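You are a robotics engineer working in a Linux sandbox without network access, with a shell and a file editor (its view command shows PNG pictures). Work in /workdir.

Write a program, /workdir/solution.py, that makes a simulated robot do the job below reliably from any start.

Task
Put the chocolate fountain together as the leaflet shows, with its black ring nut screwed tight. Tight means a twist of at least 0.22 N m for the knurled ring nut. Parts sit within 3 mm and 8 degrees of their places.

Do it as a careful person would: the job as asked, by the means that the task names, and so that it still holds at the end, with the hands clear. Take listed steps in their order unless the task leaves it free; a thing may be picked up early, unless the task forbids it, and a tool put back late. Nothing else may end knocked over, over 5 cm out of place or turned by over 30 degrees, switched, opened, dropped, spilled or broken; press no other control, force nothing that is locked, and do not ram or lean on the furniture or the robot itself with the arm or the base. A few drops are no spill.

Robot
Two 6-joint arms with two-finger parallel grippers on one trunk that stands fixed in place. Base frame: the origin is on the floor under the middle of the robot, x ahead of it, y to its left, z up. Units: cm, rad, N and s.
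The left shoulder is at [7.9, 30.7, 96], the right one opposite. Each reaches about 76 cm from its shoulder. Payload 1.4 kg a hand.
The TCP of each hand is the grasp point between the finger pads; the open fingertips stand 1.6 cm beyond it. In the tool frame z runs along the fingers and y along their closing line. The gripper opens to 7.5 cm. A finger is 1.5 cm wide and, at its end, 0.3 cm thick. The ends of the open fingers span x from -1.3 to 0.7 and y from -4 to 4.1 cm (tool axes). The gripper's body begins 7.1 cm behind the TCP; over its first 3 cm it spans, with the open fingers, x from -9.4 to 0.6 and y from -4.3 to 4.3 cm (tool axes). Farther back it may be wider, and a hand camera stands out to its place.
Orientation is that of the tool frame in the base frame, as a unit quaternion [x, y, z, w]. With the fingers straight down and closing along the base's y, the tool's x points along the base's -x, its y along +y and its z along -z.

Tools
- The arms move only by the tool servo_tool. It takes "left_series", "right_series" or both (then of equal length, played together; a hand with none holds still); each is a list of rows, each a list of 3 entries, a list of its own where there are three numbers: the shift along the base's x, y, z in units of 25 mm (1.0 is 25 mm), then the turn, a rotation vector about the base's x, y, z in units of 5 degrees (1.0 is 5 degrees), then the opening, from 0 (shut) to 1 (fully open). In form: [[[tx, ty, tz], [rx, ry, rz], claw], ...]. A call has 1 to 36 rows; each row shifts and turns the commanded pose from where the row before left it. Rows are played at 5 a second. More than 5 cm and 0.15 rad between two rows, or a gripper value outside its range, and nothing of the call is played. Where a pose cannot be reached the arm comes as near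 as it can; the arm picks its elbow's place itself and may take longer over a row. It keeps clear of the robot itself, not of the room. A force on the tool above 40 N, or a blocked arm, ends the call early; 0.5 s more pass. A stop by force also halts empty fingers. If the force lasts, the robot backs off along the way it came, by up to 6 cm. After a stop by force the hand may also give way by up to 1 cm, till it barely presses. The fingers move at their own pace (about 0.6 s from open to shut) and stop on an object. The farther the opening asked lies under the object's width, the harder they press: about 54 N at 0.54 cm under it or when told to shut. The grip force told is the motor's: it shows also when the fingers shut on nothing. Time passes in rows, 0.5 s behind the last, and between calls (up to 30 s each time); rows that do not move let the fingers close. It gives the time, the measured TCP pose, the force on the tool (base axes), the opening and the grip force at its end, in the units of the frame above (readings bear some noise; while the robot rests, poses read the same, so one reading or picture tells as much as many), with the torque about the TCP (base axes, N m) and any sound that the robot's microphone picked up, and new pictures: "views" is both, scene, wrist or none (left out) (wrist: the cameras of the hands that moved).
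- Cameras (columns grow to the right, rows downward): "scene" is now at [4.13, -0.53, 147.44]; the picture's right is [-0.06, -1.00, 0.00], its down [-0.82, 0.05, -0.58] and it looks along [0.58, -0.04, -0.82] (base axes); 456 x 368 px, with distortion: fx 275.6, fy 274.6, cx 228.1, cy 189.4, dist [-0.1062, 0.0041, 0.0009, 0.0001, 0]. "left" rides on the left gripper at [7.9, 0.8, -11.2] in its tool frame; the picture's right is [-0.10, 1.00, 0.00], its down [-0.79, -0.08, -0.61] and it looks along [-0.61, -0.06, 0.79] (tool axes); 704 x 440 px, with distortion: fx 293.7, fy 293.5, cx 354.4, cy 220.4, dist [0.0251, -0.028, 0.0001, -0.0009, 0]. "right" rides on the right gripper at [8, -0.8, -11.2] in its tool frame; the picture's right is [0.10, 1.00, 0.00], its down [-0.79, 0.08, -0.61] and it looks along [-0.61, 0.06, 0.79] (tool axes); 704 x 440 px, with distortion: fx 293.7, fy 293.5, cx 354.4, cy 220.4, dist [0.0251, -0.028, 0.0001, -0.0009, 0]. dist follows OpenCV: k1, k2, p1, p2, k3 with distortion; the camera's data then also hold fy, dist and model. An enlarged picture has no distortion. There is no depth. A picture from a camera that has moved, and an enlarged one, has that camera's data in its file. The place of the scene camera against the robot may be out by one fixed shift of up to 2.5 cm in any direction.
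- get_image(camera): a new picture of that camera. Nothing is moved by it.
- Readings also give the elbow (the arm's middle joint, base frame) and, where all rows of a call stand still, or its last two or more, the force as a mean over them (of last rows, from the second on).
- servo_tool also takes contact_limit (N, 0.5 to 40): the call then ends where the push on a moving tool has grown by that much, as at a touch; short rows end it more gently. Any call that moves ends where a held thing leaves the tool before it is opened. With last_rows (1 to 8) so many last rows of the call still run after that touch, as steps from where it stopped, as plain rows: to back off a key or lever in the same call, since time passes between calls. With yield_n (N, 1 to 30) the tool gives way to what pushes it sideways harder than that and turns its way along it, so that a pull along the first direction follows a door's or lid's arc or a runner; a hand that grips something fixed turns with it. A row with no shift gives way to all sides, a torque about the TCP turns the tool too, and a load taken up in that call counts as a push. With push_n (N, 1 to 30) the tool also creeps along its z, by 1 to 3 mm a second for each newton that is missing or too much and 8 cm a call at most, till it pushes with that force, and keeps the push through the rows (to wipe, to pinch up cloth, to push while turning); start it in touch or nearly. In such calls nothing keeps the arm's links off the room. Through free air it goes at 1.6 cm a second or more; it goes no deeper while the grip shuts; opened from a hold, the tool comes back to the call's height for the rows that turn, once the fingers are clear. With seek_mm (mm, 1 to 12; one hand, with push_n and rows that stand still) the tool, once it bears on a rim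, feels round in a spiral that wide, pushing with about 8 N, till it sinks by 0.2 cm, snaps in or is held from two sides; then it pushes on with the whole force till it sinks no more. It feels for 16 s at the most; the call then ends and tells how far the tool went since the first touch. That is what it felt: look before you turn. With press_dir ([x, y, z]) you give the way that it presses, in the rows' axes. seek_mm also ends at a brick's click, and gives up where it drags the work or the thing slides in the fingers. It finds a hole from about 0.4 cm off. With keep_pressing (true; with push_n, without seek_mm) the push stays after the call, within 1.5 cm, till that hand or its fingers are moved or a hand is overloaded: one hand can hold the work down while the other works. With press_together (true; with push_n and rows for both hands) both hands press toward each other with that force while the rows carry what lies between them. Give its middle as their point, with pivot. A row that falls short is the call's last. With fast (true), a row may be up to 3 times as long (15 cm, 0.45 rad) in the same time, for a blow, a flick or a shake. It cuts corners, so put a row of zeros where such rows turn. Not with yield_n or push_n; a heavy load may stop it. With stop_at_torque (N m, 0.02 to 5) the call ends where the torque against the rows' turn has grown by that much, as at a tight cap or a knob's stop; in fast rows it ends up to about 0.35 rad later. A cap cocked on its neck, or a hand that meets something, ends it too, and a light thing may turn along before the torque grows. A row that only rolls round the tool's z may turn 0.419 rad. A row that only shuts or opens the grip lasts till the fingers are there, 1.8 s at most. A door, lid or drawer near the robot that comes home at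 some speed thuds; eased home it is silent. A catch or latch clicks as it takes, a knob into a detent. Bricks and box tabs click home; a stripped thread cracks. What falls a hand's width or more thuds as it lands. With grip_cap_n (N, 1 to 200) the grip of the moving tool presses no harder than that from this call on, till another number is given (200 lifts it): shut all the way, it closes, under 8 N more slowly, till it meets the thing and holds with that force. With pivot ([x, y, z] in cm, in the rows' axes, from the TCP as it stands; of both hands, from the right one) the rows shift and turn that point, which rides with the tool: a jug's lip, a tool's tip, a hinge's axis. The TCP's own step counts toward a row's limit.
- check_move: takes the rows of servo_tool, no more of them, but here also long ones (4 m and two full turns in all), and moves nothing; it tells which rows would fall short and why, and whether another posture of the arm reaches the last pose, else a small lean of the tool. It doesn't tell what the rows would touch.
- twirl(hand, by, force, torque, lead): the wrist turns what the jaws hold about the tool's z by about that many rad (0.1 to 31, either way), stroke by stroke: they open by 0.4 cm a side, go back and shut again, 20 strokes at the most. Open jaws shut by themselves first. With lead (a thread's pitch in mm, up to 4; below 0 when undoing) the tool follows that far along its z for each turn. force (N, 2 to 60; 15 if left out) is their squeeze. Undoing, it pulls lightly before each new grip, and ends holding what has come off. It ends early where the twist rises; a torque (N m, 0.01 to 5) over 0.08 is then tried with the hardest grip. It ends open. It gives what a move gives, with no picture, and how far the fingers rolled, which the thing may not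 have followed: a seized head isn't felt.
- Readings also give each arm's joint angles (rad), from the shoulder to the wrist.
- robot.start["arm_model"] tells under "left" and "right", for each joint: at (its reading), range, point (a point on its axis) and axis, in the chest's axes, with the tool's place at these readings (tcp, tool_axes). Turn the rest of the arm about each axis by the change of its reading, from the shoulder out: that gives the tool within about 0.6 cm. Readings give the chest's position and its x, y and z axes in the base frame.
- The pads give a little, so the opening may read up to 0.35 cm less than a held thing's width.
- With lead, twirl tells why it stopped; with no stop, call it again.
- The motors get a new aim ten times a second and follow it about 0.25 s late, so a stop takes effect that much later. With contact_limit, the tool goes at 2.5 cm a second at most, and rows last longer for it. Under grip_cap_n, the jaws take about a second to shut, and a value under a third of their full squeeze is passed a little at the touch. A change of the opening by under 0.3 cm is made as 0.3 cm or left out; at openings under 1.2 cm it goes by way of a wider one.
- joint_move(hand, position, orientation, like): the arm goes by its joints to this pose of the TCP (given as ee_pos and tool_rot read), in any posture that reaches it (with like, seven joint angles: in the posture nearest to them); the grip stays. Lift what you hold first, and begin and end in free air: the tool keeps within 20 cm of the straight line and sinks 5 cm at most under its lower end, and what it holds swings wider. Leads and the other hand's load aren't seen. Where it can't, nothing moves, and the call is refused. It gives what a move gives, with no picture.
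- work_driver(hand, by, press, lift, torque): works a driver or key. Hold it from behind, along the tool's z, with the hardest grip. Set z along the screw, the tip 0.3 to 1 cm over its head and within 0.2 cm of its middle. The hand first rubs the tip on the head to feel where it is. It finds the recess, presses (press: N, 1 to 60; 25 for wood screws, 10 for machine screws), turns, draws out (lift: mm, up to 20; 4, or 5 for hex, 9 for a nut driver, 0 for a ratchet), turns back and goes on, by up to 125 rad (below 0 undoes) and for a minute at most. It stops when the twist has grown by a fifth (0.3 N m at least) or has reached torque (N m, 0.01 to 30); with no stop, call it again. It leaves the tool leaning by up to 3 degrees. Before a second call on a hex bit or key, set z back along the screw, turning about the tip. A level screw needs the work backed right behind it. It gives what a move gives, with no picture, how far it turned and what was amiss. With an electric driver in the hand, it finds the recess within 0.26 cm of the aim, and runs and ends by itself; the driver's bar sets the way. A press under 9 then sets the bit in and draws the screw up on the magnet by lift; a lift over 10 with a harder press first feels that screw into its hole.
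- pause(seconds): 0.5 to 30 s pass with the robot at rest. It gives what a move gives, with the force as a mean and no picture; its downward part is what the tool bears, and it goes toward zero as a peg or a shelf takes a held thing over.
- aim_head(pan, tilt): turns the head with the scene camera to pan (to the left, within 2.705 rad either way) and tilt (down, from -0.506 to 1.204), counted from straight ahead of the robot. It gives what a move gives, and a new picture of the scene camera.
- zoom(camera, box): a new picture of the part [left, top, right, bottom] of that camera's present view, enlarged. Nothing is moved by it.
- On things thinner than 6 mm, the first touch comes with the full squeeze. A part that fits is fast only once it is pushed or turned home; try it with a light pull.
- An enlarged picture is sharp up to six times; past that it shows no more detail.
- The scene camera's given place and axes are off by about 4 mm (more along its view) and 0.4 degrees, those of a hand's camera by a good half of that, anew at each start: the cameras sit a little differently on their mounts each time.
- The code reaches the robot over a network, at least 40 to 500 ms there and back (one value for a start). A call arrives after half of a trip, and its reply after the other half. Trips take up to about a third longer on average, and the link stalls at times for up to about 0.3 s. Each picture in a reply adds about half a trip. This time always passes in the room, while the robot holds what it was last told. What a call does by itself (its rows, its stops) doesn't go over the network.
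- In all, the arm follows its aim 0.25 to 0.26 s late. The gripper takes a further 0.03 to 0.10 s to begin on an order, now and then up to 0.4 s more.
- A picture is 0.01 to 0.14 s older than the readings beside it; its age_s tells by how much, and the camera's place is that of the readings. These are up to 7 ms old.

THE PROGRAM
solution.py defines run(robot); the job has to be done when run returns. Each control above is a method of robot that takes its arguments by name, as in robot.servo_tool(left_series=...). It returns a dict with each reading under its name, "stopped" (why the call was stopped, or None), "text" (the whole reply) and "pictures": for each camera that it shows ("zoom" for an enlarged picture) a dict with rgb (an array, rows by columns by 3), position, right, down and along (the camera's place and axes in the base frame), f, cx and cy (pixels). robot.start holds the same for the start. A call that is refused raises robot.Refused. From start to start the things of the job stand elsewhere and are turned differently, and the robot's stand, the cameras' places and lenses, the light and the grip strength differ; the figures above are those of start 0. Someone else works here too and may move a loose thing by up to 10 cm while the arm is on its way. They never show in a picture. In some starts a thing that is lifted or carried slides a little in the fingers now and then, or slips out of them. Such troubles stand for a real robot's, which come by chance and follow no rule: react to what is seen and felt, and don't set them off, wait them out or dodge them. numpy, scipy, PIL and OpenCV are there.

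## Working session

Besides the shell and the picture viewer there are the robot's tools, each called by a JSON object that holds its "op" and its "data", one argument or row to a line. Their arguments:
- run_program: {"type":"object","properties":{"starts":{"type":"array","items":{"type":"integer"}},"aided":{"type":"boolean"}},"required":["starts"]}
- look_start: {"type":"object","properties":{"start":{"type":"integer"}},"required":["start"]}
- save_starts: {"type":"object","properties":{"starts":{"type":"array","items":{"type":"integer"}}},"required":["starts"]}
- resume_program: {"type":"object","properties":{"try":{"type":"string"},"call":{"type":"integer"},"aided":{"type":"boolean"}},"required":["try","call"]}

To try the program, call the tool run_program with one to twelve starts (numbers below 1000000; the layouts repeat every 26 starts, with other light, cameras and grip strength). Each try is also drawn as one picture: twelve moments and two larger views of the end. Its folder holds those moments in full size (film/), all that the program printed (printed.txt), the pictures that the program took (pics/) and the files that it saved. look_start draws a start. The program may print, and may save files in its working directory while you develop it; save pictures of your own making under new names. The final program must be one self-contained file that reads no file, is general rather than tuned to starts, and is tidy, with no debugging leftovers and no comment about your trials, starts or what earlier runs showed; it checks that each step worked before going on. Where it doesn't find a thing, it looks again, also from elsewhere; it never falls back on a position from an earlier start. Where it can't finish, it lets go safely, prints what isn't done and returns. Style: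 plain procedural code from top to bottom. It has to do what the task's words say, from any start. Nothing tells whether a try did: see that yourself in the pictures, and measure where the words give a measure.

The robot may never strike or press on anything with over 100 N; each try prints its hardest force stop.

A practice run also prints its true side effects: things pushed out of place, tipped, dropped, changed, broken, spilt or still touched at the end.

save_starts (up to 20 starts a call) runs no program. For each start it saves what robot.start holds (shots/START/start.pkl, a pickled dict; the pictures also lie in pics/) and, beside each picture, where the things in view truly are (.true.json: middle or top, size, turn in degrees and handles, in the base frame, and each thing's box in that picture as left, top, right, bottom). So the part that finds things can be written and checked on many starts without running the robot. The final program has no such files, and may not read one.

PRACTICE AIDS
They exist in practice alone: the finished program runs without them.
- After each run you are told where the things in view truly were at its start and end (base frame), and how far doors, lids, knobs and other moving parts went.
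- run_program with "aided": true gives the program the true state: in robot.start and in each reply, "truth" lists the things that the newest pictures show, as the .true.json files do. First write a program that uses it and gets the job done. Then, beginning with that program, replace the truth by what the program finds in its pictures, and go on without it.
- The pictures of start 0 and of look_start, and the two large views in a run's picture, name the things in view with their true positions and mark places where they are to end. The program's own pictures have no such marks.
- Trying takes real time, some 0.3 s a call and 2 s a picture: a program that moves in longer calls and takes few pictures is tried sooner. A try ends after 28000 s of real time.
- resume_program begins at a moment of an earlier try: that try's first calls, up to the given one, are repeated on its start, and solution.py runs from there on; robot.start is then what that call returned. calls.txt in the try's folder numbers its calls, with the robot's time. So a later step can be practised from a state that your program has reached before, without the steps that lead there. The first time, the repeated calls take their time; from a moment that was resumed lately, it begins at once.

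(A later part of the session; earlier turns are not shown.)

```bash
cd /workdir; cat src/e_motion.py src/f_find.py src/g_plan.py
```

```text
# ---------------------------------------------------------------- moving

def distance_map(name):
    """Distance to a part's surface over its half cross-section, in cells of 1 mm from 6 cm under it."""
    free = np.ones((290, 160), np.uint8)
    cv2.fillPoly(free, [np.int32(np.round(10 * (PROFILE[name][:, :2] + (0, 6))))], 0)
    if name == "auger":
        free[80:190, :14] = 0
    if name == "base":
        free[70:100, :84] = 0
    return cv2.distanceTransform(free, cv2.DIST_L2, 5) / 10


DISTANCE = {name: distance_map(name) for name in PROFILE}


def surroundings(job, *left_out):
    return {name: pose_of(job, name) for name in job.anchor if name not in left_out and job.parent[name] not in HANDS}


def clearance(points, obstacles):
    """The least distance of the points from the parts, counted up to 6 cm."""
    least = 6.0
    for name, pose in obstacles.items():
        local = inward(pose, points)
        rows = np.clip(10 * local[:, 2] + 60.5, 0, 289).astype(int)
        columns = np.minimum(10 * np.hypot(local[:, 0], local[:, 1]) + 0.5, 159).astype(int)
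        least = min(least, DISTANCE[name][rows, columns].min())
    return least


def body_clearance(job, points):
    """The least distance of the points from the platform that the arms stand on."""
    return np.maximum(points[:, 0] - 17, points[:, 2] - job.table - 18).min()


def play(job, hand, aims, still=2, start=None, **options):
    """Run the tool through these poses, given as they are read, then let it come to rest."""
    rows, last = [], start or job.read[hand]
    for aim in aims:
        rows.append([list((aim[0] - last[0]) / 2.5), list(np.degrees(turn_vector(aim[1] @ last[1].T)) / 5), job.claw[hand]])
        last = aim
    rows += [[[0, 0, 0], [0, 0, 0], job.claw[hand]]] * still
    for first in range(0, len(rows), 36):
        take_readings(job, job.robot.servo_tool(**{hand + "_series": rows[first:first + 36]}, views="none", **options))
        note_move(job, hand, last, len(rows))  #dbg
        if job.reply["stopped"] and not options:
            raise Trouble(f"the {hand} arm was stopped: {job.reply['stopped']}")
        if "out of reach" in job.reply["text"]:
            raise Trouble(f"the {hand} arm fell short")
        if job.reply["stopped"]:
            return False
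    return True


def between(hand, a, b, pace=1.0):
    """Joint angles from a to b in steps that one row can take."""
    tools = [arm_chain(hand, a + share * (b - a))[1] for share in np.linspace(0, 1, 7)]
    steps = np.array([twist_to(*pair) for pair in zip(tools, tools[1:])])
    rows = 6 * max(np.linalg.norm(steps[:, :3], axis=1).max() / 3.2, np.linalg.norm(steps[:, 3:], axis=1).max() / 0.11)
    return list(np.linspace(a, b, int(np.ceil(rows / pace + 1e-6)) + 1)[1:])


def glide(job, hand, tool, start=None, pace=0.4, **options):
    """Move the tool straight to a true pose; with a start, by the step from there, wherever the tool stands."""
    start = start or pose_of(job, hand)
    twist = twist_to(start, tool)
    count = int(np.ceil(max(np.linalg.norm(twist[:3]) / 3.2, np.linalg.norm(twist[3:]) / 0.11) / pace + 1e-6))
    path = [read_joints(job, hand, nudge(start, twist * i / count)) for i in range(count + 1)]
    if min(slack for _, slack in path[1:]) < 0.01:
        raise Trouble(f"the {hand} arm cannot reach there")
    aims = [arm_chain(hand, q)[1] for q, _ in path]
    return play(job, hand, aims[1:], start=aims[0], **options)


def settle(job, hand, tool, within=0.12):
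    """Move to a true pose and take out what the soft joints leave over."""
    for again in range(3):
        error = twist_to(pose_of(job, hand), tool)
        if again and np.linalg.norm(error[:3]) > 1.6:
            raise Trouble(f"something is in the way of the {hand} hand")
        if np.linalg.norm(error[:3]) < within and np.linalg.norm(error[3:]) < within / 8:
            return
        glide(job, hand, tool)


def within_reach(job, hand, tools):
    """The first of these poses that the tool can take."""
    for tool in tools:
        if read_joints(job, hand, tool)[1] > 0.04:
            return tool
    raise Trouble(f"the {hand} arm cannot reach there")


def set_claw(job, hand, width):
    job.claw[hand] = float(np.clip(width / 7.5, 0, 1))
    play(job, hand, [], 4)


def way_out(job, hand, tool, height):
    """Joint angles that lift the tool to a height and draw it back from the leaflet behind the base."""
    inwards = unit((shoulder(hand) - tool[0]) * (1, 1, 0))
    rise = max(height - tool[0][2], 0)
    while rise > 0 and read_joints(job, hand, shifted(tool, rise * UP))[1] < 0.05:
        rise -= 1
    path = [shifted(tool, max(rise, 0) * share * UP) for share in (0.5, 1)]
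    limit = pose_of(job, "base")[0][0] + 12
    for back in range(0, 30):
        via = shifted(tool, max(height - tool[0][2], 0) * UP + back * inwards)
        if via[0][0] < limit and read_joints(job, hand, via)[1] > 0.05:
            path.append(via)
            break
    return [read_joints(job, hand, pose)[0] for pose in path]


def travel(job, hand, tool):
    """Take the tool to a true pose on the lowest way that keeps it and its load clear of everything."""
    goal, slack = read_joints(job, hand, tool)
    if slack < 0.01:
        raise Trouble(f"the {hand} arm cannot reach there")
    load, error, obstacles = held_by(job, hand), job.x[SLOT[hand]], surroundings(job)
    points = np.concatenate([hand_points(job.width[hand])] + ([outline(load, local_pose(job, load))] if load else []))

    def room(q):
        world = outward(shifted(arm_chain(hand, q + error[:6])[1], error[6:]), points)
        return min(clearance(world, obstacles), world[:, 2].min() - job.table - 2, body_clearance(job, world))

    start = pose_of(job, hand)
    ends, routes = (room(job.joints[hand]), room(goal)), []
    for height in min(start[0][2], tool[0][2]) + np.arange(0, 40, 4):
        stops = [job.joints[hand]] + way_out(job, hand, start, height) + way_out(job, hand, tool, height)[::-1] + [goal]
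        path = [q for a, b in zip(stops, stops[1:]) if np.abs(a - b).max() > 1e-4 for q in between(hand, a, b, 0.8 if load else 1)]
        tools = [arm_chain(hand, q)[1] for q in path or [goal]]
        wanted = [min(4, *(have + 0.4 * np.linalg.norm(aim[0] - end[0]) for have, end in
                           zip(ends, (job.read[hand], tools[-1])))) for aim in tools]
        short = max(want - room(q) for want, q in zip(wanted, path or [goal]))
        routes.append((short, tools))
        if short < 0.5:
            break
    short, tools = min(routes, key=lambda route: route[0])
    note(job, "travel", hand, "height %.0f short %.1f ends %.1f %.1f" % (height, short, *ends))  #dbg
    if short > 2.5:
        raise Trouble(f"no free way for the {hand} arm")
    play(job, hand, tools)


def park_pose(hand):
    return np.array([16.0, 58.0 * SIDE[hand], 105.0]), tool_axes(1.2 * SIDE[hand], 0.35)


def park(job, hand):
    """Take a hand out of the scene camera's view, but keep a load over the table, where it came from."""
    if held_by(job, hand):
        travel(job, hand, within_reach(job, hand, [shifted(job.taken, rise * UP) for rise in (8, 5, 3)]))
    elif np.linalg.norm(pose_of(job, hand)[0] - park_pose(hand)[0]) > 8:
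        travel(job, hand, park_pose(hand))


def unfold(job):
    """From the start, swing both arms out of the scene camera's view."""
    for hand in HANDS:
        path = between(hand, job.joints[hand], arm_joints(hand, park_pose(hand))[0])
        play(job, hand, [arm_chain(hand, q)[1] for q in path])


# ---------------------------------------------------------------- searching the table

# The tilt of each part's axis when it lies on its side.
LYING = {"nut": 1.57, "auger": 1.57, "column": 1.61, "large tier": 2.38, "medium tier": 2.21, "small tier": 2.0, "crown": 1.33}


def leans(tilt, count):
    return [turn(tilt * way) for way in ring(np.arange(count) * 2 * np.pi / count)]


def stances(name, effort):
    """Ways a part may rest, the more the greater the effort: upright, propped on the edge of a board, fallen over."""
    tall = HEIGHT[name] > 8
    propped = [] if tall else leans(0.18, 6) + leans(0.36, 12) if effort else leans(0.27, 6) * (name != "basin")
    fallen = leans(np.pi, 1) + leans(LYING.get(name, 2.9), 48 if tall else 18) if effort > 1 else []
    return [np.eye(3)] + propped + fallen


def spots_near(middle, radius):
    """A grid of places within reach of an arm."""
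    spots = [middle + (x, y, 0) for x in ladder(radius, 6) for y in ladder(radius, 6) if np.hypot(x, y) < radius + 3]
    return np.array([spot for spot in spots if spot[0] > 17 and min(np.hypot(*(spot - shoulder(hand))[:2]) for hand in HANDS) < 80])


def survey(job, camera, spots):
    """Enlarged views that together show what stands on these spots."""
    lens, eye, views = job.lens[camera], eye_of(job, camera), []
    low, high = project(lens, spots - (7, 0, 0), eye), project(lens, spots + (4, 0, 16), eye)
    full = np.array(lens["mask"].shape[::-1])
    pixels = np.clip(np.concatenate([low, high, low + 20, low - 20]), 0, full)
    size, first, last = full / (3 if camera == "scene" else 1.6), pixels.min(0), pixels.max(0)
    counts = np.ceil(np.maximum(last - first - size, 0) / (0.62 * size)).astype(int) + 1
    for x in np.linspace(first[0], last[0] - size[0], counts[0]):
        for y in np.linspace(first[1], last[1] - size[1], counts[1]):
            views.append(enlarge(job, camera, np.clip((x, y), 0, full - size), size))
    return views


def best_view(views, point):
    return min(views, key=lambda view: np.abs(project(view, point) / view["mask"].shape[::-1] - 0.5).max())


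def resting(name, rotation, spot):
    """The pose of a part that has this rotation, its middle over the spot and its lowest point level with it."""
    place = -HEIGHT[name] / 2 * rotation[:, 2]
    return spot + place - outline(name, (place, rotation))[:, 2].min() * UP, rotation


def at_level(name, pose, eye, level):
    """The pose moved along the line of sight till the part's lowest point lies at the level."""
    sight = on_axis(pose, HEIGHT[name] / 2) - eye
    return shifted(pose, sight * (level - outline(name, pose)[:, 2].min()) / sight[2])


def vague(name, pose):
    lean = 0.015 if HEIGHT[name] > 8 and stands(pose) else 0.07
    return doubt(0.5, 0.6, lean, 1.2 if name in ("auger", "nut") else 0.003, HEIGHT[name] / 2)


def leave_loose(job, name, pose):
    put(job, name, None, pose, vague(name, pose))


def overlaps(job, name, pose, eye):
    """Whether a part at this pose would stand where another is known to be."""
    sight = unit(on_axis(pose, HEIGHT[name] / 2) - eye)
    core = on_axis(pose, HEIGHT[name] / 2) + np.linspace(-2, 2, 5)[:, None] * sight
    return any(np.hypot(*inward(where, core)[:, :2].T).min() < 0.8 * max(RADIUS[name], RADIUS[other])
               and -2 < inward(where, core[2])[2] < HEIGHT[other] + 2 for other, where in surroundings(job, name).items())


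def candidates(name, views, spots, effort):
    """The likeliest poses of a part that rests near the spots, best first, each with its score."""
    hits, guesses = [], [resting(name, rotation, 0 * UP) for rotation in stances(name, effort)]
    for spot in spots:
        for guess in (shifted(guess, spot) for guess in guesses):
            view = best_view(views, on_axis(guess, HEIGHT[name] / 2))
            score, pose = slide(name, guess, view, {}, 3.6, 2 if RADIUS[name] < 4.5 and effort < 2 else 3)
            hits.append((score, at_level(name, pose, view["pose"][0], spot[2])))
    picked = []
    for _, pose in sorted(hits, key=lambda hit: -hit[0])[:2000]:
        if len(picked) < (5, 20, 30)[effort] and all(np.linalg.norm(pose[0] - other[0]) > 2.5 or
                                                     pose[1][:, 2] @ other[1][:, 2] < 0.7 for other in picked):
            picked.append(pose)
    matches = [locate(name, pose, best_view(views, on_axis(pose, HEIGHT[name] / 2)), {}, vague(name, pose)) for pose in picked]
    return sorted(((match["score"], match["pose"]) for match in matches if match["score"] > 0.25), key=lambda hit: -hit[0])


def confirm(job, camera, name, pose):
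    """See from near whether a loose part is at about this pose. If not, it is forgotten."""
    leave_loose(job, name, pose)
    if not look(job, camera, [name], least=0.36):
        forget(job, name)


def search(job, camera, spots):
    """Look for the missing parts near the spots, the surest first. One that was fumbled may lie any way up."""
    views = survey(job, camera, spots)
    for effort in range(3):
        hits = [(score, name, pose) for name in SEAT if name not in job.anchor and (name == job.fumbled) == (effort == 2)
                for score, pose in candidates(name, views, spots, effort)]
        note(job, "hits", *["%s %.2f (%.0f,%.0f t%.0f)" % (n[:5], s, *p[0][:2], np.degrees(angle(p[1][:, 2], UP))) for s, n, p in hits if s > 0.3][:12])  #dbg
        for _, name, pose in sorted(hits, key=lambda hit: -hit[0]):
            if name not in job.anchor and not overlaps(job, name, pose, views[0]["pose"][0]):
                confirm(job, camera, name, pose)


def base_in_sight(job):
    return bool({"base", "basin"} & set(look(job, "scene", assembly(job), least=0.36)))


def search_base(job, spots):
    """Look for the base near the spots, or for the basin once that covers it."""
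    mark, rise = ("basin", SEAT["basin"][0]) if "basin" in assembly(job) else ("base", 0)
    last = job.anchor.get("base")
    for _, pose in candidates(mark, survey(job, "scene", spots), spots + rise * UP, 0):
        note(job, "base hit %.2f" % _, np.round(pose[0], 1))  #dbg
        leave_loose(job, "base", raised(pose, -rise))
        if base_in_sight(job):
            job.table = job.table or pose_of(job, "base")[0][2]
            return True
        leave_loose(job, "base", last or pose)
    return False


def aim_head(job, pan, tilt):
    take_readings(job, job.robot.aim_head(pan=pan, tilt=tilt))
    job.lens["scene"] = make_view(job.reply["pictures"]["scene"])
    doubt_world(job, 0.4)


def glances(job, hands=()):
    """Yield the scene camera as the head stands and turned a few other ways, then the hands' cameras over the table."""
    yield "scene"
    pan, tilt = job.robot.start["head pan, tilt"]
    for left, down in ((0.3, 0), (-0.3, 0), (0, -0.25), (0, 0)):
        aim_head(job, pan + left, tilt + down)
        yield "scene"
    for hand in hands:
        for bearing in np.array([0.4, -0.3]) * SIDE[hand]:
            place = np.r_[(shoulder(hand) + 36 * ring(bearing))[:2], job.table + 30]
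            tools = [(place, tool_axes(bearing - 0.3 * SIDE[hand], lean)) for lean in (0.2, 0.4, 0.6)]
            travel(job, hand, within_reach(job, hand, tools))
            yield hand
        park(job, hand)


def find_base(job):
    """See that the base is where it was, else search for it."""
    if job.table:
        loosen(job, "base", 0.2, 0.02, 0.001)
        if base_in_sight(job):
            return
    middle = np.array([shoulder("left")[0] + 40, 0, job.table or shoulder("left")[2] - 22])
    spots = np.concatenate([spots_near(middle + level * UP, 42) for level in ([0] if job.table else ladder(12, 4))])
    if not any(search_base(job, spots) for _ in glances(job)):
        raise Trouble("the base is not to be seen")
    if "basin" not in assembly(job):
        job.spots += list(pose_of(job, "base")[0] + 5 * ring(np.arange(6) * np.pi / 3))


def find_parts(job, wanted):
    """See that the loose parts are where they were, else search the table for them."""
    last = {name: pose_of(job, name) for name in SEAT if name in job.anchor and job.parent[name] is None}
    for name, pose in last.items():
        if name == job.fumbled:
            forget(job, name)
        else:
            confirm(job, "scene", name, pose)
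    for camera in glances(job, sorted(job.calibrated)):
        if SEAT.keys() - job.anchor.keys():
            search(job, camera, spots_near(np.array([shoulder("left")[0] + 40, 0, job.table + 0.5]), 70))
        if all(name in job.anchor or name != wanted and name in last for name in SEAT):
            break
    job.fumbled = None
    for hand in HANDS:
        park(job, hand)
    for name in last.keys() - job.anchor.keys() - {wanted}:
        leave_loose(job, name, last[name])
    if wanted not in job.anchor:
        raise Trouble(f"the {wanted} is not to be seen")


# ---------------------------------------------------------------- choosing a grip

# Height of the fingertips on the part, its width there, and the least, best and greatest tilt of the fingers.
GRIP = {"basin": (2.25, 0.3, (0.2, 0.35, 0.9)), "nut": (0.4, 5.7, (-0.45, 0.1, 0.85)), "auger": (13.6, 1.0, (0.3, 0.8, 1.5)),
        "column": (10.0, 3.5, (0.6, 1.0, 1.5)), "large tier": (2.45, 4.35, (0.5, 0.9, 1.1)),
        "medium tier": (2.45, 4.35, (0.4, 0.8, 1.1)), "small tier": (2.45, 4.35, (0.3, 0.8, 1.1)),
        "crown": (1.9, 5.5, (0.2, 0.7, 1.1))}
# Height of each part on the base: in its seat, and where it first meets what it goes onto.
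SEAT = {"basin": (6.2, 8.6), "nut": (6.59, 8.6), "auger": (6.2, 8.6), "column": (6.2, 21.9), "large tier": (10.4, 21.5),
        "medium tier": (13.6, 21.5), "small tier": (16.8, 21.5), "crown": (21.0, 22.4)}


def grip_pose(name, tilt, side):
    """The tool's pose in the frame of the part. The basin is held by its wall, on that side."""
    axes = turn([-0.075 * side, 0, 0]) @ tool_axes(0, tilt)
    tips = max(abs(np.cos(tilt)) + 0.8 * max(np.sin(tilt), 0), 0.8)
    height = 1.4 - tips if name == "crown" and abs(tilt) > 2 else GRIP[name][0] + tips
    return np.array([0, 8.7 * side, height]) - axes @ PAD, axes


def opening(name):
    return min(GRIP[name][1] + 2.6, 7.5)


def backed(tool, distance):
    return shifted(tool, -distance * tool[1][:, 2])


def entry(name):
    return SEAT[name][1] - SEAT[name][0]


def seat_pose(job, name):
    if "tier" in name or name == "crown":
        return raised(pose_of(job, "column"), SEAT[name][0] - SEAT["column"][0])
    return raised(pose_of(job, "base"), SEAT[name][0])


def tool_for(pose, grip, heading):
    """The pose of a tool that points to the heading and, with this grip, has its part at the pose."""
    return compose(nudge(facing(pose, heading), np.r_[0, 0, 0, 0, 0, -heading_of(grip[1])]), grip)


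def merit(job, hand, name, grip, pose, heading, rise, obstacles):
    """How well the hand can work on a part at the pose and up to rise above it: 2 at best, under 0 if it cannot."""
    tool = tool_for(pose, grip, heading)
    q, slack = read_joints(job, hand, tool)
    if slack > 0.06:
        slack = min(slack, *(read_joints(job, hand, other)[1] for other in (backed(tool, 4), shifted(tool, rise * UP))))
    if slack < 0.06:
        return slack - 1.06
    shape = hand_points(opening(name))
    points = np.concatenate([outward(tool, shape), outward(backed(tool, 4), shape)])
    lowest = min(outline(name, pose)[:, 2].min(), job.table + 1.5)
    room = min(clearance(points + 0.6 * UP * (inward(tool, points)[:, 2:] > -1), obstacles),
               body_clearance(job, points), 5 * (points[:, 2].min() - lowest) + 0.4,
               0.56 * (outward(tool, shape[shape[:, 2] < -5])[:, 2].min() - job.table) - 0.35)
    if room < 0.6:
        return room / 10 - 0.1
    return max(min(slack / 0.35, 1) + min(room / 2, 1) - 0.15 * q[4] ** 2 - 0.05 * q[5] ** 2, 0.01)


def best_heading(job, hand, name, grip, pose, rise, obstacles):
    away = pose[0] - shoulder(hand)
    return max((merit(job, hand, name, grip, pose, heading, rise, obstacles), heading)
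               for heading in np.arctan2(away[1], away[0]) + ladder(1.8, 0.2))


def grips_at(job, name, pose, rise, any_tilt=False):
    """Merit and heading of each grip (hand, tilt, side) that can work on a part at the pose and up to rise above it."""
    obstacles, found, (least, _, most) = surroundings(job, name), {}, GRIP[name][2]
    fingers, itself = hand_points(opening(name) - 0.8), {name: (0 * UP, np.eye(3))}
    for tilt in ladder(3.0, 0.135):
        for side in (1, -1) if name == "basin" else (0,):
            grip = grip_pose(name, tilt, side)
            if least <= tilt <= most or any_tilt and clearance(outward(grip, fingers), itself) > 0.3:
                found |= {(hand, tilt, side): best_heading(job, hand, name, grip, pose, rise, obstacles) for hand in HANDS}
    return {grip: result for grip, result in found.items() if result[0] > 0}


def shared_grips(name, here, there):
    """The grips that serve at both places, each with its worth."""
    return [(min(here[grip][0], there[grip][0]) + 0.2 * (here[grip][0] + there[grip][0])
             - 0.6 * min(abs(grip[1] - GRIP[name][2][1]), 1.5), grip) for grip in here if grip in there]


def rests(job, name, spots, may_lie):
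    """Poses in which the part has room on the spots, each with a cost, the cheapest first."""
    obstacles, found = surroundings(job, name), []
    ways = [(2 * (name == "auger"), np.eye(3))] + [(1, way) for way in leans(LYING[name], 8)] if may_lie else [(0, np.eye(3))]
    for cost, pose in ((cost, resting(name, way, spot)) for spot in spots for cost, way in ways):
        room = min(clearance(outline(name, raised(pose, lift)), obstacles) for lift in (0, 3, 6, 9))
        if room > 2:
            found.append((cost - room / 20, pose))
    return sorted(found, key=lambda rest: rest[0])


def plan_way(job, name):
    """Hand, grip and heading to take a part with, and where to set it down for another grip if one will not do."""
    pose = pose_of(job, name)
    here, stops = grips_at(job, name, pose, 3, True), None
    goals = [(9, None, grips_at(job, name, seat_pose(job, name), entry(name) + 2))]
    for _ in range(3):
        plans = [(min(worth, onward), grip, stop) for onward, stop, there in goals for worth, grip in shared_grips(name, here, there)]
        if plans:
            _, (hand, tilt, side), stop = max(plans, key=lambda plan: plan[0])
            return hand, grip_pose(name, tilt, side), here[hand, tilt, side][1], stop
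        if stops is None and here:
            under = np.r_[on_axis(pose, HEIGHT[name] / 2)[:2], outline(name, pose)[:, 2].min()]
            spots, may_lie = job.spots + [under] * (not stands(pose)), name == "auger" or name in LYING and not stands(pose)
            stops = [(cost, stop, grips_at(job, name, stop, 3, True)) for cost, stop in rests(job, name, spots, may_lie)]
        onwards = [[min(worth, onward) for onward, _, there in goals for worth, _ in shared_grips(name, grips, there)]
                   for _, _, grips in stops or []]
        goals = [(max(onward) - cost, stop, grips) for onward, (cost, stop, grips) in zip(onwards, stops or []) if onward]
    raise Trouble(f"no hand can bring the {name} to its seat")
```

```bash
cd /workdir; cat src/h_steps.py
```

```text
# ---------------------------------------------------------------- taking a part

def calibrate(job, hand):
    """Look at the base and the parts round it, to learn the errors of the arm."""
    job.cov[SLOT[hand], SLOT[hand]] += np.diag(ARM_ERROR ** 2)
    base = pose_of(job, "base")[0]
    away = unit((base - shoulder(hand)) * (1, 1, 0))
    marks = [name for name in ("base", "basin", "large tier", "medium tier", "small tier", "column") if name in job.anchor]
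    if "basin" in assembly(job):
        marks.remove("base")
    tools = [(base - short * away + 24 * UP, tool_axes(np.arctan2(away[1], away[0]), 0.1 + short / 60)) for short in range(14, 44, 4)]
    for tool in [tool for tool in tools if read_joints(job, hand, tool)[1] > 0.25][:3:2]:
        travel(job, hand, tool)
        if look(job, hand, marks, least=0.4):
            job.calibrated.add(hand)
            break
    park(job, hand)
    find_base(job)
    if np.linalg.norm(pose_of(job, "base")[0] - base) > 1 or hand not in job.calibrated:
        job.calibrated.discard(hand)
        raise Trouble(f"the {hand} camera did not find the base where it was")


def review(job, wanted):
    """With the arms out of the way, see where everything is, and make sure that the arms' errors are known."""
    for hand in HANDS:
        park(job, hand)
    find_base(job)
    if not any(held_by(job, hand) for hand in HANDS):
        find_parts(job, wanted)
        for hand in HANDS:
            if hand not in job.calibrated:
                calibrate(job, hand)


def holds(job, hand, name):
    return job.width[hand] > max(0.4 * GRIP[name][1], GRIP[name][1] - 1.6)


def grip_doubt(pose, shifts, turns):
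    """Covariance of a held part's nudge, where it shifts along the tool's axes and turns about them at the pads."""
    back = pose[1].T
    lever = np.block([[back, back @ np.cross(np.eye(3), pose[0] - PAD).T], [0 * back, back]])
    return lever @ np.diag(np.square([*shifts, *turns])) @ lever.T


def see_load(job, hand, name):
    """See how the held part lies in the fingers, in which it may have slid."""
    for camera, slid, least in ((hand, 0.1, 0.42), (hand, 0.5, 0.26), ("scene", 0.3, 0.36), (hand, 1.2, 0.28)):
        job.cov[SLOT[name], SLOT[name]] += slid ** 2 * grip_doubt(local_pose(job, name), (0.8, 0.15, 0.8), (0.07, 0.22, 0.07))
        if holds(job, hand, name) and look(job, camera, [name], least=least):
            return
    raise Trouble(f"the {name} is not in the fingers as it should be")


def see_part(job, hand, name):
    """See a part that is to be taken, which may have been pushed a little."""
    for moved, least in ((0.3, 0.42), (0.9, 0.28)):
        loosen(job, job.parent[name] or name, moved, moved ** 2 / 2, moved ** 2 / 40)
        if look(job, hand, [name], least=least):
            return
    raise Trouble(f"the {hand} camera does not find the {name}")


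def reach_for(job, hand, name, grip, heading):
    """Bring the open fingers round a part, looking at it on the way."""
    job.claw[hand] = opening(name) / 7.5
    if HEIGHT[name] > 10 and stands(pose_of(job, name)):
        top = on_axis(pose_of(job, name), HEIGHT[name] + 3)
        travel(job, hand, within_reach(job, hand, [(top - back * ring(heading), tool_axes(heading, 0.3 + back / 40))
                                                   for back in (12, 15, 18, 21, 24)]))
        see_part(job, hand, name)
    tool = tool_for(pose_of(job, name), grip, heading)
    travel(job, hand, within_reach(job, hand, [backed(tool, distance) for distance in (10, 7, 4)]))
    for distance, within in ((3, 0.25), (0, 0.12)):
        see_part(job, hand, name)
        settle(job, hand, backed(tool_for(pose_of(job, name), grip, heading), distance), within)


def lift_clear(job, hand, name):
    """Draw the held part up off the fountain, if it is on it."""
    seat = seat_pose(job, name)
    place = inward(seat, pose_of(job, name)[0])
    if np.hypot(*place[:2]) < 3 and place[2] < entry(name) + 1:
        glide(job, hand, shifted(pose_of(job, hand), (entry(name) + 1.8 - place[2]) * seat[1][:, 2]), pace=0.25)


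def take(job, hand, name, grip, heading):
    """Grip a part and lift it."""
    note(job, "TAKE", name, hand, "tilt %.2f heading %.2f" % (angle(grip[1][:, 2], -UP), heading), np.round(pose_of(job, name)[0], 1))  #dbg
    reach_for(job, hand, name, grip, heading)
    pose = pose_of(job, name)
    set_claw(job, hand, 0)
    note(job, "grip", job.width[hand], job.reply[hand + "_gripper_force"])  #dbg
    if not holds(job, hand, name):
        raise Trouble(f"the fingers missed the {name}")
    if job.parent[name] is None and name != "auger" and angle(pose[1][:, 2], UP) < 0.05:
        job.spots.append(pose[0])
    job.taken = pose_of(job, hand)
    held = compose(invert(job.taken), pose)
    put(job, name, hand, held, grip_doubt(held, (0.18, 0.2, 0.18), (0.045, 0.04, 0.045)))
    glide(job, hand, shifted(job.taken, 3 * way_up(pose)))
    lift_clear(job, hand, name)
    see_load(job, hand, name)
    note_grip(job, name, grip)  #dbg


# ---------------------------------------------------------------- setting it down

def carry(job, hand, name, goal, rise):
    """Bring the held part upright over a goal, some way more than rise above it."""
    grip = invert(local_pose(job, name))
    worth, heading = best_heading(job, hand, name, grip, goal, rise + 2, surroundings(job))
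    note(job, "carry merit %.2f heading %.2f" % (worth, heading))  #dbg
    if worth < -0.07:
        raise Trouble(f"the {name} cannot be set down as it is held")
    travel(job, hand, within_reach(job, hand, [tool_for(raised(goal, rise + gap), grip, heading) for gap in (4, 3, 2)]))


def see_seat(job, hand, name):
    """See how the held part stands to the fountain."""
    stack = assembly(job)
    for moved in (0.05, 0.7):
        loosen(job, "base", moved, moved / 5, 0.001)
        found = look(job, "scene", stack + [name]) + look(job, hand, [name] + stack, [name, stack[0]])
        if set(found) & set(stack):
            note(job, "off", np.round(inward(seat_pose(job, name), pose_of(job, name)[0]), 2))  #dbg
            return
    raise Trouble("the fountain is not where it was")


def height_over(job, name, goal):
    return (pose_of(job, name)[0] - goal[0]) @ way_up(goal)


def descend(job, hand, name, goal, floor, free):
    """Lower the held part toward a goal, steering it while it is higher than free.

    It stops at the height floor, or where it stays behind the command. Gives by how much it does.
    """
    lags = []
    while (height := height_over(job, name, goal)) > floor:
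        tool = pose_of(job, hand)
        if height > free:
            centred = tool_for(raised(goal, height), invert(local_pose(job, name)), heading_of(tool[1]))
            tool = nudge(tool, 0.6 * twist_to(tool, centred))
        step = 0.8 if 3.6 < height < entry(name) - 1.5 else 0.4
        glide(job, hand, shifted(tool, -step * way_up(goal)))
        lags.append(step - height + height_over(job, name, goal))
        note_step(job, hand, name, goal)  #dbg
        pressed = np.cumsum(lags[:-4:-1]).max()
        if pressed > (0.6 if len(lags) > 3 else 1.0) or sum(lags) > 3:
            return pressed
    return 0.0


def swivel(job, hand, pose, grip, first, last, step=0.135, shift=0.0, **options):
    """Swing the hand round a part's axis from one heading to another, while that axis moves by the shift."""
    shares = np.linspace(0, 1, int(np.ceil(abs(last - first) / step + 1e-6)) + 1)
    tools = [tool_for(shifted(pose, share * shift), grip, first + share * (last - first)) for share in shares]
    aims = [arm_chain(hand, read_joints(job, hand, tool)[0])[1] for tool in tools]
    return play(job, hand, aims[1:], start=aims[0], **options)


def swing_range(job, hand, name, grip, pose, heading, span):
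    """The headings, counter-clockwise end first, between which the hand can swing round a part."""
    obstacles, ends = surroundings(job, name), []
    for way in (0.1, -0.1):
        end = heading
        while abs(end - heading) < span - 0.05 and merit(job, hand, name, grip, pose, end + way, 1, obstacles) > 0.5:
            end += way
        ends.append(end)
    return ends


def meet_pin(job, hand, goal):
    """Turn the pressing auger to and fro till it sinks onto its six-sided pin."""
    height, heading = height_over(job, "auger", goal), heading_of(pose_of(job, hand)[1])
    pose, grip, now = raised(goal, height), invert(local_pose(job, "auger")), heading
    for end in swing_range(job, hand, "auger", grip, pose, heading, 0.7):
        while abs(end - now) > 0.05 and height_over(job, "auger", goal) > height - 0.3:
            swivel(job, hand, pose, grip, now, now := now + 0.1 * np.sign(end - now), 0.06)
            note_step(job, hand, "auger", goal, "w")  #dbg


def wiggle(job, hand):
    """Circle the pressing hand ever wider, so that a caught edge slips free."""
    spiral = np.linspace(0.15, 0.5, 18)[:, None] * ring(np.arange(18) * np.pi / 4)
    play(job, hand, [shifted(job.read[hand], shift) for shift in spiral] + [job.read[hand]])


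def press_home(job, hand, name, goal, free, enough):
    """Lower the held part till it bears, and work it down while it is higher than enough. Tells whether it is down."""
    for _ in range(8):
        pressed = descend(job, hand, name, goal, -1.5, free)
        height = height_over(job, name, goal)
        if name == "auger" and enough < height < 1.75:
            meet_pin(job, hand, goal)
        elif name != "nut" and height > enough:
            wiggle(job, hand)
            note_step(job, hand, name, goal, "wiggle")  #dbg
        glide(job, hand, shifted(pose_of(job, hand), max(pressed - height + height_over(job, name, goal), 0) * way_up(goal)))
        if name == "nut" and height > enough:
            play(job, hand, [], 3, push_n=7, seek_mm=4, press_dir=list(-goal[1][:, 2]))
            note_step(job, hand, name, goal, "seek")  #dbg
            level = pose_of(job, name)[0], goal[1]
            glide(job, hand, tool_for(level, invert(local_pose(job, name)), heading_of(pose_of(job, hand)[1])))
        sank = height_over(job, name, goal) < height - 0.25
        note(job, "pressed %.2f at %.2f" % (pressed, height), "sank" if sank else "", job.reply.get(hand + "_mean force"))  #dbg
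        if not sank:
            break
    return height_over(job, name, goal) < enough


def insert(job, hand, name):
    """Put the held part onto the fountain; the nut as far as its thread."""
    carry(job, hand, name, seat_pose(job, name), entry(name))
    grip = invert(local_pose(job, name))  #dbg
    see_load(job, hand, name)
    note_grip(job, name, grip)  #dbg
    for part in {"auger", "column"} & set(assembly(job)):
        loosen(job, part, 0.01, 0.01, 0.008)
    free = {"auger": 2.1, "column": 2.6}.get(name, entry(name) + 0.1)
    enough = {"nut": 1.35, "column": 2.7}.get(name, 0.7)  # the column slides into the neck by itself
    for _ in range(4):
        see_seat(job, hand, name)
        seat = seat_pose(job, name)
        hover = raised(seat, min(height_over(job, name, seat), entry(name) + 2.5))
        settle(job, hand, tool_for(hover, invert(local_pose(job, name)), heading_of(pose_of(job, hand)[1])), 0.3)
        descend(job, hand, name, seat, entry(name) + 1.2, free)
        see_seat(job, hand, name)
        if press_home(job, hand, name, seat_pose(job, name), free, enough):
            return
        lift_clear(job, hand, name)
        see_load(job, hand, name)
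    raise Trouble(f"the {name} does not go down to its seat")


def back_off(job, hand):
    tool = pose_of(job, hand)
    glide(job, hand, within_reach(job, hand, [backed(tool, distance) for distance in (5, 4, 3)] + [shifted(tool, 3 * UP)]))


def release(job, hand, name):
    """Leave the held part on the fountain."""
    pose = compose(invert(pose_of(job, "base")), pose_of(job, name))
    fall = max(pose[0][2] - SEAT[name][0], 0) * (name == "column")
    set_claw(job, hand, opening(name))
    put(job, name, "base", ((pose[0][2] - 0.8 * fall) * UP, swing(pose[1][:, 2], UP) @ pose[1]), doubt(0.04, 0.3 + 0.3 * fall, 0.015, 0.05))
    back_off(job, hand)


def check_seat(job, hand, name, most):
    """See, from near and from afar, that a part sits upright on the fountain and at most so far above its seat."""
    loosen(job, "base", 0.15, 0.02, 0.001)
    found = look(job, hand, assembly(job), [name])
    park(job, hand)
    loosen(job, name, 0.01, 0.1, 0.005)
    if name not in found + look(job, "scene", assembly(job)[::-1], [name, "basin"]):
        leave_loose(job, name, pose_of(job, name))
        raise Trouble(f"the {name} is not to be seen in its seat")
    off = twist_to(facing(seat_pose(job, name), 0), facing(pose_of(job, name), 0))
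    note(job, "SEATED", name, np.round(off[:3], 2), "%.1f deg" % np.degrees(np.hypot(*off[3:5])))  #dbg
    if off[2] > most or np.hypot(*off[:2]) > 0.25 or np.hypot(*off[3:5]) > 0.12:
        raise Trouble(f"the {name} is not in its seat")
    if name != "nut":
        pose = local_pose(job, name)
        put(job, name, "base", (np.r_[pose[0][:2], SEAT[name][0]], pose[1]), doubt(0.04, 0.04, 0.008, 0.05))


def set_aside(job, hand, name, poses):
    """Set the held part down in the first of these poses that the hand can serve."""
    grip, obstacles = invert(local_pose(job, name)), surroundings(job)
    goal = next((pose for pose in poses if best_heading(job, hand, name, grip, pose, 2, obstacles)[0] > -0.07), None)
    if goal is None:
        raise Trouble(f"no room to set the {name} down")
    note(job, "ASIDE", np.round(goal[0], 1), np.round(goal[1][:, 2], 2))  #dbg
    carry(job, hand, name, goal, 0)
    press_home(job, hand, name, goal, 1.0, np.inf)
    pose = pose_of(job, name)
    set_claw(job, hand, opening(name))
    leave_loose(job, name, pose)
    job.fumbled = None if stands(goal) else name
    back_off(job, hand)


def mount(job, name):
    """Take a part and put it on the fountain, by way of the table if one grip cannot do it."""
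    for _ in range(4):
        if job.parent[name] in HANDS:
            break
        hand, grip, heading, stop = plan_way(job, name)
        take(job, hand, name, grip, heading)
        if stop:
            set_aside(job, hand, name, [stop])
            review(job, name)
    hand = job.parent[name]
    if hand not in HANDS:
        raise Trouble(f"the {name} does not stay as it is set down")
    insert(job, hand, name)
    release(job, hand, name)
    check_seat(job, hand, name, 1.3 if name == "nut" else 0.25)


# ---------------------------------------------------------------- the ring nut

STIFF = 0.18  # N m beyond the joints' friction, at which a stroke stops
TIGHT = 0.40  # N m as read: the 0.22 that is asked, the joints' friction and a margin


def grip_nut(job, hand, grip, heading):
    """Let the nut go, swing the hand to the heading, look, and grip again. Gives the nut's height over its seat."""
    set_claw(job, hand, opening("nut"))
    height = local_pose(job, "nut")[0][2]
    put(job, "nut", "base", (height * UP, np.eye(3)), doubt(0.03, 0.12, 0.015, 0.5))
    swivel(job, hand, pose_of(job, "nut"), grip, heading_of(pose_of(job, hand)[1]), heading)
    for moved in (0.06, 0.5):
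        loosen(job, "base", moved, 0.02, 0.001)
        if "nut" in look(job, hand, ["basin", "nut", "base"], ["nut"]):
            height = local_pose(job, "nut")[0][2]
            settle(job, hand, tool_for(raised(pose_of(job, "base"), height), grip, heading), 0.15)
            set_claw(job, hand, 0)
            return height - SEAT["nut"][0]
    raise Trouble("the nut is not to be seen on its thread")


def turn_nut(job, hand, grip, first, last, push, step, shift=0.0):
    """Turn the gripped nut under a light push. Tells whether the whole stroke was made."""
    pose = raised(pose_of(job, "base"), local_pose(job, "nut")[0][2])
    glide(job, hand, shifted(pose_of(job, hand), -push * UP), still=0)
    whole = swivel(job, hand, pose, grip, first, last, step, shift, stop_at_torque=STIFF if last < first else 1.0)
    rep(job, hand, "turn z %.2f lean %.1f" % (local_pose(job, "nut")[0][2] - SEAT["nut"][0], np.degrees(angle(local_pose(job, "nut")[1][:, 2], UP))))  #dbg
    if whole:
        glide(job, hand, shifted(pose_of(job, hand), push * UP), still=0)
    return whole


def tighten(job, hand, grip, heading):
    """Turn the gripped nut on in small steps till the twist reads tight, pushing ever harder so that the base stays."""
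    pose, push, twists = raised(pose_of(job, "base"), SEAT["nut"][0]), 0.0, [0.0]
    while len(twists) < 16 and sum(twist > TIGHT for twist in twists) < 2:
        more = 0.7 if not push else 0.12 * (0.2 < twists[-1] < TIGHT)
        glide(job, hand, shifted(pose_of(job, hand), -more * UP), still=0)
        swivel(job, hand, pose, grip, heading, heading := heading - (0.005 if twists[-1] > TIGHT else 0.02))
        twists.append(job.reply[hand + "_torque"][2])
        push += more
    note(job, "TWISTS", twists, "push %.1f" % push, job.reply[hand + "_mean force"])  #dbg
    glide(job, hand, shifted(pose_of(job, hand), push * UP))
    return sum(twist > TIGHT for twist in twists) > 1


def screw_nut(job, name):
    """Turn the nut down its thread, stroke by stroke, till it bears the full twist in its seat."""
    grips = grips_at(job, name, pose_of(job, name), 3)
    if not grips:
        raise Trouble("no hand can turn the nut")
    hand, tilt, side = max(shared_grips(name, grips, grips))[1]
    grip, heading = grip_pose(name, tilt, side), grips[hand, tilt, side][1]
    reach_for(job, hand, name, grip, heading)
    first, last = swing_range(job, hand, name, grip, pose_of(job, name), heading, 1.4)
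    note(job, "SCREW", hand, "tilt %.2f range %.2f %.2f" % (angle(grip[1][:, 2], -UP), first, last))  #dbg
    middle, stops, home = (first + last) / 2, 0, None
    for _ in range(int(120 / max(first - last, 1))):
        height = grip_nut(job, hand, grip, first)
        # Every stroke ends at the same readings, so that the arm's errors do not walk the base away.
        home = job.read[hand][0] if home is None else home
        shift = np.clip(home - job.read[hand][0], -0.6, 0.6) * (1, 1, 0)
        note(job, "shift", np.round(shift[:2], 2))  #dbg
        if turn_nut(job, hand, grip, first, last, 0.3, 0.135 if height > 0.12 else 0.05, shift):
            continue
        stops += 1
        if height > 0.25 and stops % 2 == 0:
            # Stiff while it is still high: it is cocked, so undo it and begin anew.
            for _ in range(int(42 * max(1 - height, 0) / (first - last)) + 1):
                grip_nut(job, hand, grip, last)
                turn_nut(job, hand, grip, last, first, 0.0, 0.135)
        elif height <= 0.25 and grip_nut(job, hand, grip, middle + 0.15) < 0.15 and tighten(job, hand, grip, middle + 0.15):
            set_claw(job, hand, opening(name))
            return back_off(job, hand)
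        if stops > 5:
            break
    raise Trouble("the nut does not come tight")


# ---------------------------------------------------------------- the whole job

def recover(job, name, keep):
    """After trouble, get the hands clear. A part still held stays in the hand, or with keep false is set down."""
    for hand in HANDS:
        if held_by(job, hand) and holds(job, hand, name):
            lift_clear(job, hand, name)
            if not keep:
                set_aside(job, hand, name, [pose for _, pose in rests(job, name, job.spots, name in LYING)])
        elif np.linalg.norm(pose_of(job, hand)[0] - park_pose(hand)[0]) > 8:
            if held_by(job, hand):
                leave_loose(job, name, (np.r_[pose_of(job, name)[0][:2], job.table], np.eye(3)))
            job.calibrated.discard(hand)
            set_claw(job, hand, opening(name))
            if clearance(outward(pose_of(job, hand), hand_points(job.width[hand])), surroundings(job)) < 2.5:
                back_off(job, hand)
    if job.parent.get(name) is None:
        job.fumbled = name


def persist(job, step, name):
    """Do a step; where it goes wrong, look round and try again."""
    for attempt in range(8):
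        try:
            if attempt:
                recover(job, name, attempt % 2)
            review(job, name)
            return step(job, name)
        except (Trouble, job.robot.Refused) as trouble:
            print(f"{name}: {trouble}")
            note(job, "TROUBLE", traceback.format_exc()[-600:] if not isinstance(trouble, Trouble) else "")  #dbg
    raise Trouble(f"giving up on the {name}")


def inspect(job, name):
    """With the hands away, see that the finished fountain stands whole."""
    for part in assembly(job)[:-2]:
        loosen(job, part, 0.02, 0.2, 0.01)
    if name not in look(job, "scene", assembly(job), [name]):
        raise Trouble(f"the {name} is not to be seen in its seat")
    note(job, "FINAL", *["%s %.2f" % (n[:5], height_over(job, n, seat_pose(job, n))) for n in SEAT])  #dbg
    for part in SEAT:
        if height_over(job, part, seat_pose(job, part)) > 0.3:
            print(f"The {part} seems to stand too high.")


def run(robot):
    job = new_job(robot)
    steps = [(mount, name) for name in SEAT] + [(inspect, "crown")]
    steps.insert(2, (screw_nut, "nut"))
    try:
        unfold(job)
        while steps:
            save(job, "%d" % len(steps))  #dbg
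            persist(job, *steps[0])
            steps.pop(0)
        print("The fountain is together and its nut is tight.")
    except (Trouble, robot.Refused) as trouble:
        print(f"Stopped, {trouble}. Not done: " + ", ".join(f"{step.__name__} ({name})" for step, name in steps))
        try:
            recover(job, steps[0][1], False)
            for hand in HANDS:
                park(job, hand)
        except (Trouble, robot.Refused) as trouble:
            print(f"The hands are not clear: {trouble}")
    summary(job)  #dbg
```

```bash
cd /workdir; cat src/z_dev.py build.py e11.py rs.py st.py
```

```text
import os, pickle, time, traceback
NAMES = {"fountain base": "base", "fountain basin": "basin", "knurled ring nut": "nut", "fountain auger": "auger", "fountain column": "column",
         "large fountain tier": "large tier", "medium fountain tier": "medium tier", "small fountain tier": "small tier", "fountain crown": "crown"}
DBG = dict(n=0, moves=False, truth={})


LOG = []


def log(*words, end="\n"):
    with open("log.txt", "a") as f:
        f.write(" ".join(str(w) for w in words) + end)


def note(job, *words):
    log("%5.0f" % job.reply["time_s"], *words)
    if words[0] in ("TROUBLE", "FINAL"):
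        print("%5.0f" % job.reply["time_s"], *words)


def note_step(job, hand, name, goal, tag=""):
    t = twist_to(facing(goal, 0), facing(pose_of(job, name), 0))
    note(job, "   step" + tag, np.round(t[:3], 2).tolist(), "%.1fdeg" % np.degrees(np.hypot(*t[3:5])), job.reply.get(hand + "_mean force"))


def summary(job):
    print("sim %.0f s, looks %d" % (job.reply["time_s"], DBG["n"]))


def note_move(job, hand, last, rows):
    DBG["calls"] = DBG.get("calls", 0) + 1
    if DBG["moves"] or job.reply["stopped"]:
        e = twist_to(last, job.read[hand])
        note(job, "   move", hand[0], rows, np.round(job.read[hand][0] - last[0], 2), np.round(np.degrees(e[3:]), 1), job.reply[hand + "_contact_force"], job.reply["stopped"] or "")
    for line in job.reply["text"].split("\n"):
        if not line.startswith(("time_s", "left_", "right_", "chest", "head", "left joints", "right joints")) and line.strip():
            note(job, "   TEXT", line[:200])


def note_grip(job, name, grip):
    real = invert(local_pose(job, name))
    real = compose(facing((np.zeros(3), np.eye(3)), heading_of(grip[1]) - heading_of(real[1])), real)
    note(job, "in hand", np.round(real[0] - grip[0], 2), np.round(np.degrees(turn_vector(real[1] @ grip[1].T)), 1))


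def note_match(job, camera, name, view, match, others, ok):
    if not match["count"]:
        return
    key = id(view)
    if DBG.get("key") is not view:
        DBG["n"] += 1
        DBG["key"] = view
        im = (255 * (view["rgb"] / 255) ** 0.8).astype(np.uint8)[..., ::-1].copy()
        im[view["mask"] > 0] = im[view["mask"] > 0] * 0.75 + np.array([50, 0, 0])
        DBG["im"] = im
        os.makedirs("dbg", exist_ok=True)
        pickle.dump(dict(camera=camera, pose=view["pose"], focal=view["focal"], centre=view["centre"], rgb=cv2.imencode(".png", view["rgb"])[1], mask=cv2.imencode(".png", view["mask"])[1],
                         parts={n: pose_of(job, n) for n in job.anchor}, parent=dict(job.parent), name=name, guess=job.was, others=others), open("dbg/%03d.pkl" % DBG["n"], "wb"))
        log("%5.0f" % job.reply["time_s"], "look %d %s:" % (DBG["n"], camera[0]), end="")
    else:
        log("          ", end="")
    for u in visible_edges(name, match["pose"], view, others, 8)[1]:
        cv2.circle(DBG["im"], (int(u[0] * 16), int(u[1] * 16)), 14, (0, 255, 0) if ok else (0, 0, 255), -1, cv2.LINE_AA, 4)
    os.makedirs("dbg", exist_ok=True)
    cv2.imwrite("dbg/%03d.jpg" % DBG["n"], DBG["im"])
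    t = twist_to(job.was, match["pose"])
    log(" %s s%.2f n%d odd%.1f d%.2f %.1fdeg %s" % (name[:5], match["score"], match["count"], job.odd, np.linalg.norm(t[:3]), np.degrees(np.linalg.norm(t[3:5])), "" if ok else "REJECTED"))


def check_found(job):
    T = {NAMES[t["name"]]: t for t in job.robot.get_image(camera="scene").get("truth", []) if t["name"] in NAMES}
    E = {n: on_axis(pose_of(job, n), HEIGHT[n] / 2) - T[n]["centre"] for n in T if n in job.anchor}
    if E:
        m = np.median(list(E.values()), 0)
        note(job, "FOUND off", np.round(m, 1), *["%s %.1f%s" % (n[:5], np.linalg.norm(e - m), "/t%.0f-%d" % (np.degrees(angle(pose_of(job, n)[1][:, 2], UP)), T[n]["tilt"]) if T[n]["tilt"] or angle(pose_of(job, n)[1][:, 2], UP) > .03 else "") for n, e in E.items()])


def save(job, tag):
    d = dict(vars(job))
    d.pop("robot")
    d["lens"] = {k: {a: b for a, b in v.items() if a not in ("image", "rgb")} for k, v in d["lens"].items()}
    pickle.dump(d, open("job_%s.pkl" % tag.replace(" ", ""), "wb"))
    note(job, "SAVED", tag)


def load(robot, path):
    job = SimpleNamespace(robot=robot, **pickle.load(open(path, "rb")))
    if "left_ee_pos" in robot.start:
        take_readings(job, robot.start)
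    job.fumbled = getattr(job, "fumbled", None)
    job.spots = [s[0] if isinstance(s, tuple) else s for s in job.spots]
    job.seen_at = getattr(job, "seen_at", dict(job.joints))
    return job


def truths(job):
    out = {NAMES[t["name"]]: t for t in job.robot.get_image(camera="scene")["truth"] if t["name"] in NAMES}
    note(job, "TRUTH", *["%s %s t%s y%s" % (n[:5], t["centre"], t["tilt"], t["yaw"]) for n, t in out.items() if n == "base" or job.parent[n]])
    return out


def rep(job, hand, tag, name="nut"):
    note(job, tag, "h %.3f" % heading_of(pose_of(job, hand)[1]), np.round(inward(seat_pose(job, name), pose_of(job, name)[0]), 2), job.reply.get(hand + "_mean force", job.reply[hand + "_contact_force"]), job.reply[hand + "_torque"], job.width[hand])
"""build.py [dev|final] : joins src/*.py into solution.py"""
import sys,glob,re
def source(dev=True):
    s="".join(open(f).read() for f in sorted(glob.glob("/workdir/src/[a-y]_*.py")))
    if dev: return s+open("/workdir/src/z_dev.py").read()
    return "".join(l for l in s.splitlines(True) if "#dbg" not in l)
if __name__=="__main__":
    s=source(sys.argv[1]!="final")
    for a in sys.argv[2:]: s+="\n"+(open(a).read() if a.endswith(".py") else a)+"\n"
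    compile(s,"solution.py","exec"); open("/workdir/solution.py","w").write(s)
def pick_job(robot, run, K):
    import glob
    best = min(glob.glob("/workdir/runs/%s_start*/job_%d.pkl" % (run, K)), key=lambda p: abs(pickle.load(open(p, "rb"))["reply"]["time_s"] - robot.start["time_s"])
               + np.linalg.norm(np.array(pickle.load(open(p, "rb"))["reply"]["left_ee_pos"]) - robot.start["left_ee_pos"]))
    print(best)
    return load(robot, best)
"""rs.py RUNDIR K : call number at which job_K was saved"""
import sys,re
d="runs/"+sys.argv[1]
for K in sys.argv[2:]:
    import pickle
    t=pickle.load(open(d+"/job_%s.pkl"%K,"rb"))["reply"]["time_s"]
    calls=[l.split() for l in open(d+"/calls.txt") if l[0].isdigit()]
    print(sys.argv[1],K,t,[c[0] for c in calls if abs(float(c[1])-t)<0.06 and c[3]!="zoom"])
"""st.py RUN : short digest of the logs of a run"""
import sys,glob,re,collections
for d in sorted(glob.glob("runs/%s_*"%sys.argv[1]),key=lambda d:int(d.split("start")[1])):
    L=open(d+"/log.txt").read().split("\n"); print("==",d)
    print("  take:"," | ".join(re.sub(r".*TAKE (\w{3})\w*( tier)? (\w)\w* tilt (\S+).*",r"\1 \3 \4",l) for l in L if "TAKE" in l))
    print("  press:"," | ".join(re.sub(r".*pressed \S+ at (\S+) (sank)?.*",r"\1\2",l) for l in L if "pressed" in l))
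    print("  seat:"," | ".join(re.sub(r".*SEATED (\w{3}).*\[\s*\S+\s+\S+\s+(\S+)\s*\] (\S+).*",r"\1 \2/\3",l) for l in L if "SEATED" in l))
    print("  nut:",*[l[6:] for l in L if "SCREW" in l],"strokes",sum("turn z" in l for l in L),*[l[6:-20] for l in L if "TWISTS" in l])
    big=[l[:60] for l in L if "in hand" in l and (max(abs(float(x)) for x in re.findall(r"-?\d+\.\d*",l)[:3])>.4 or max(abs(float(x)) for x in re.findall(r"-?\d+\.\d*",l)[3:])>3)]
    if big: print("  slid:",*big)
    odd=[l.strip()[:50] for l in L if "odd" in l and float(re.search(r"odd(\S+)",l)[1])>4]
    if odd: print("  odd:"," | ".join(odd[:8]))
    for l in L:
        if "TEXT" in l and "torque grew" not in l: print("  ",l[:200])
```

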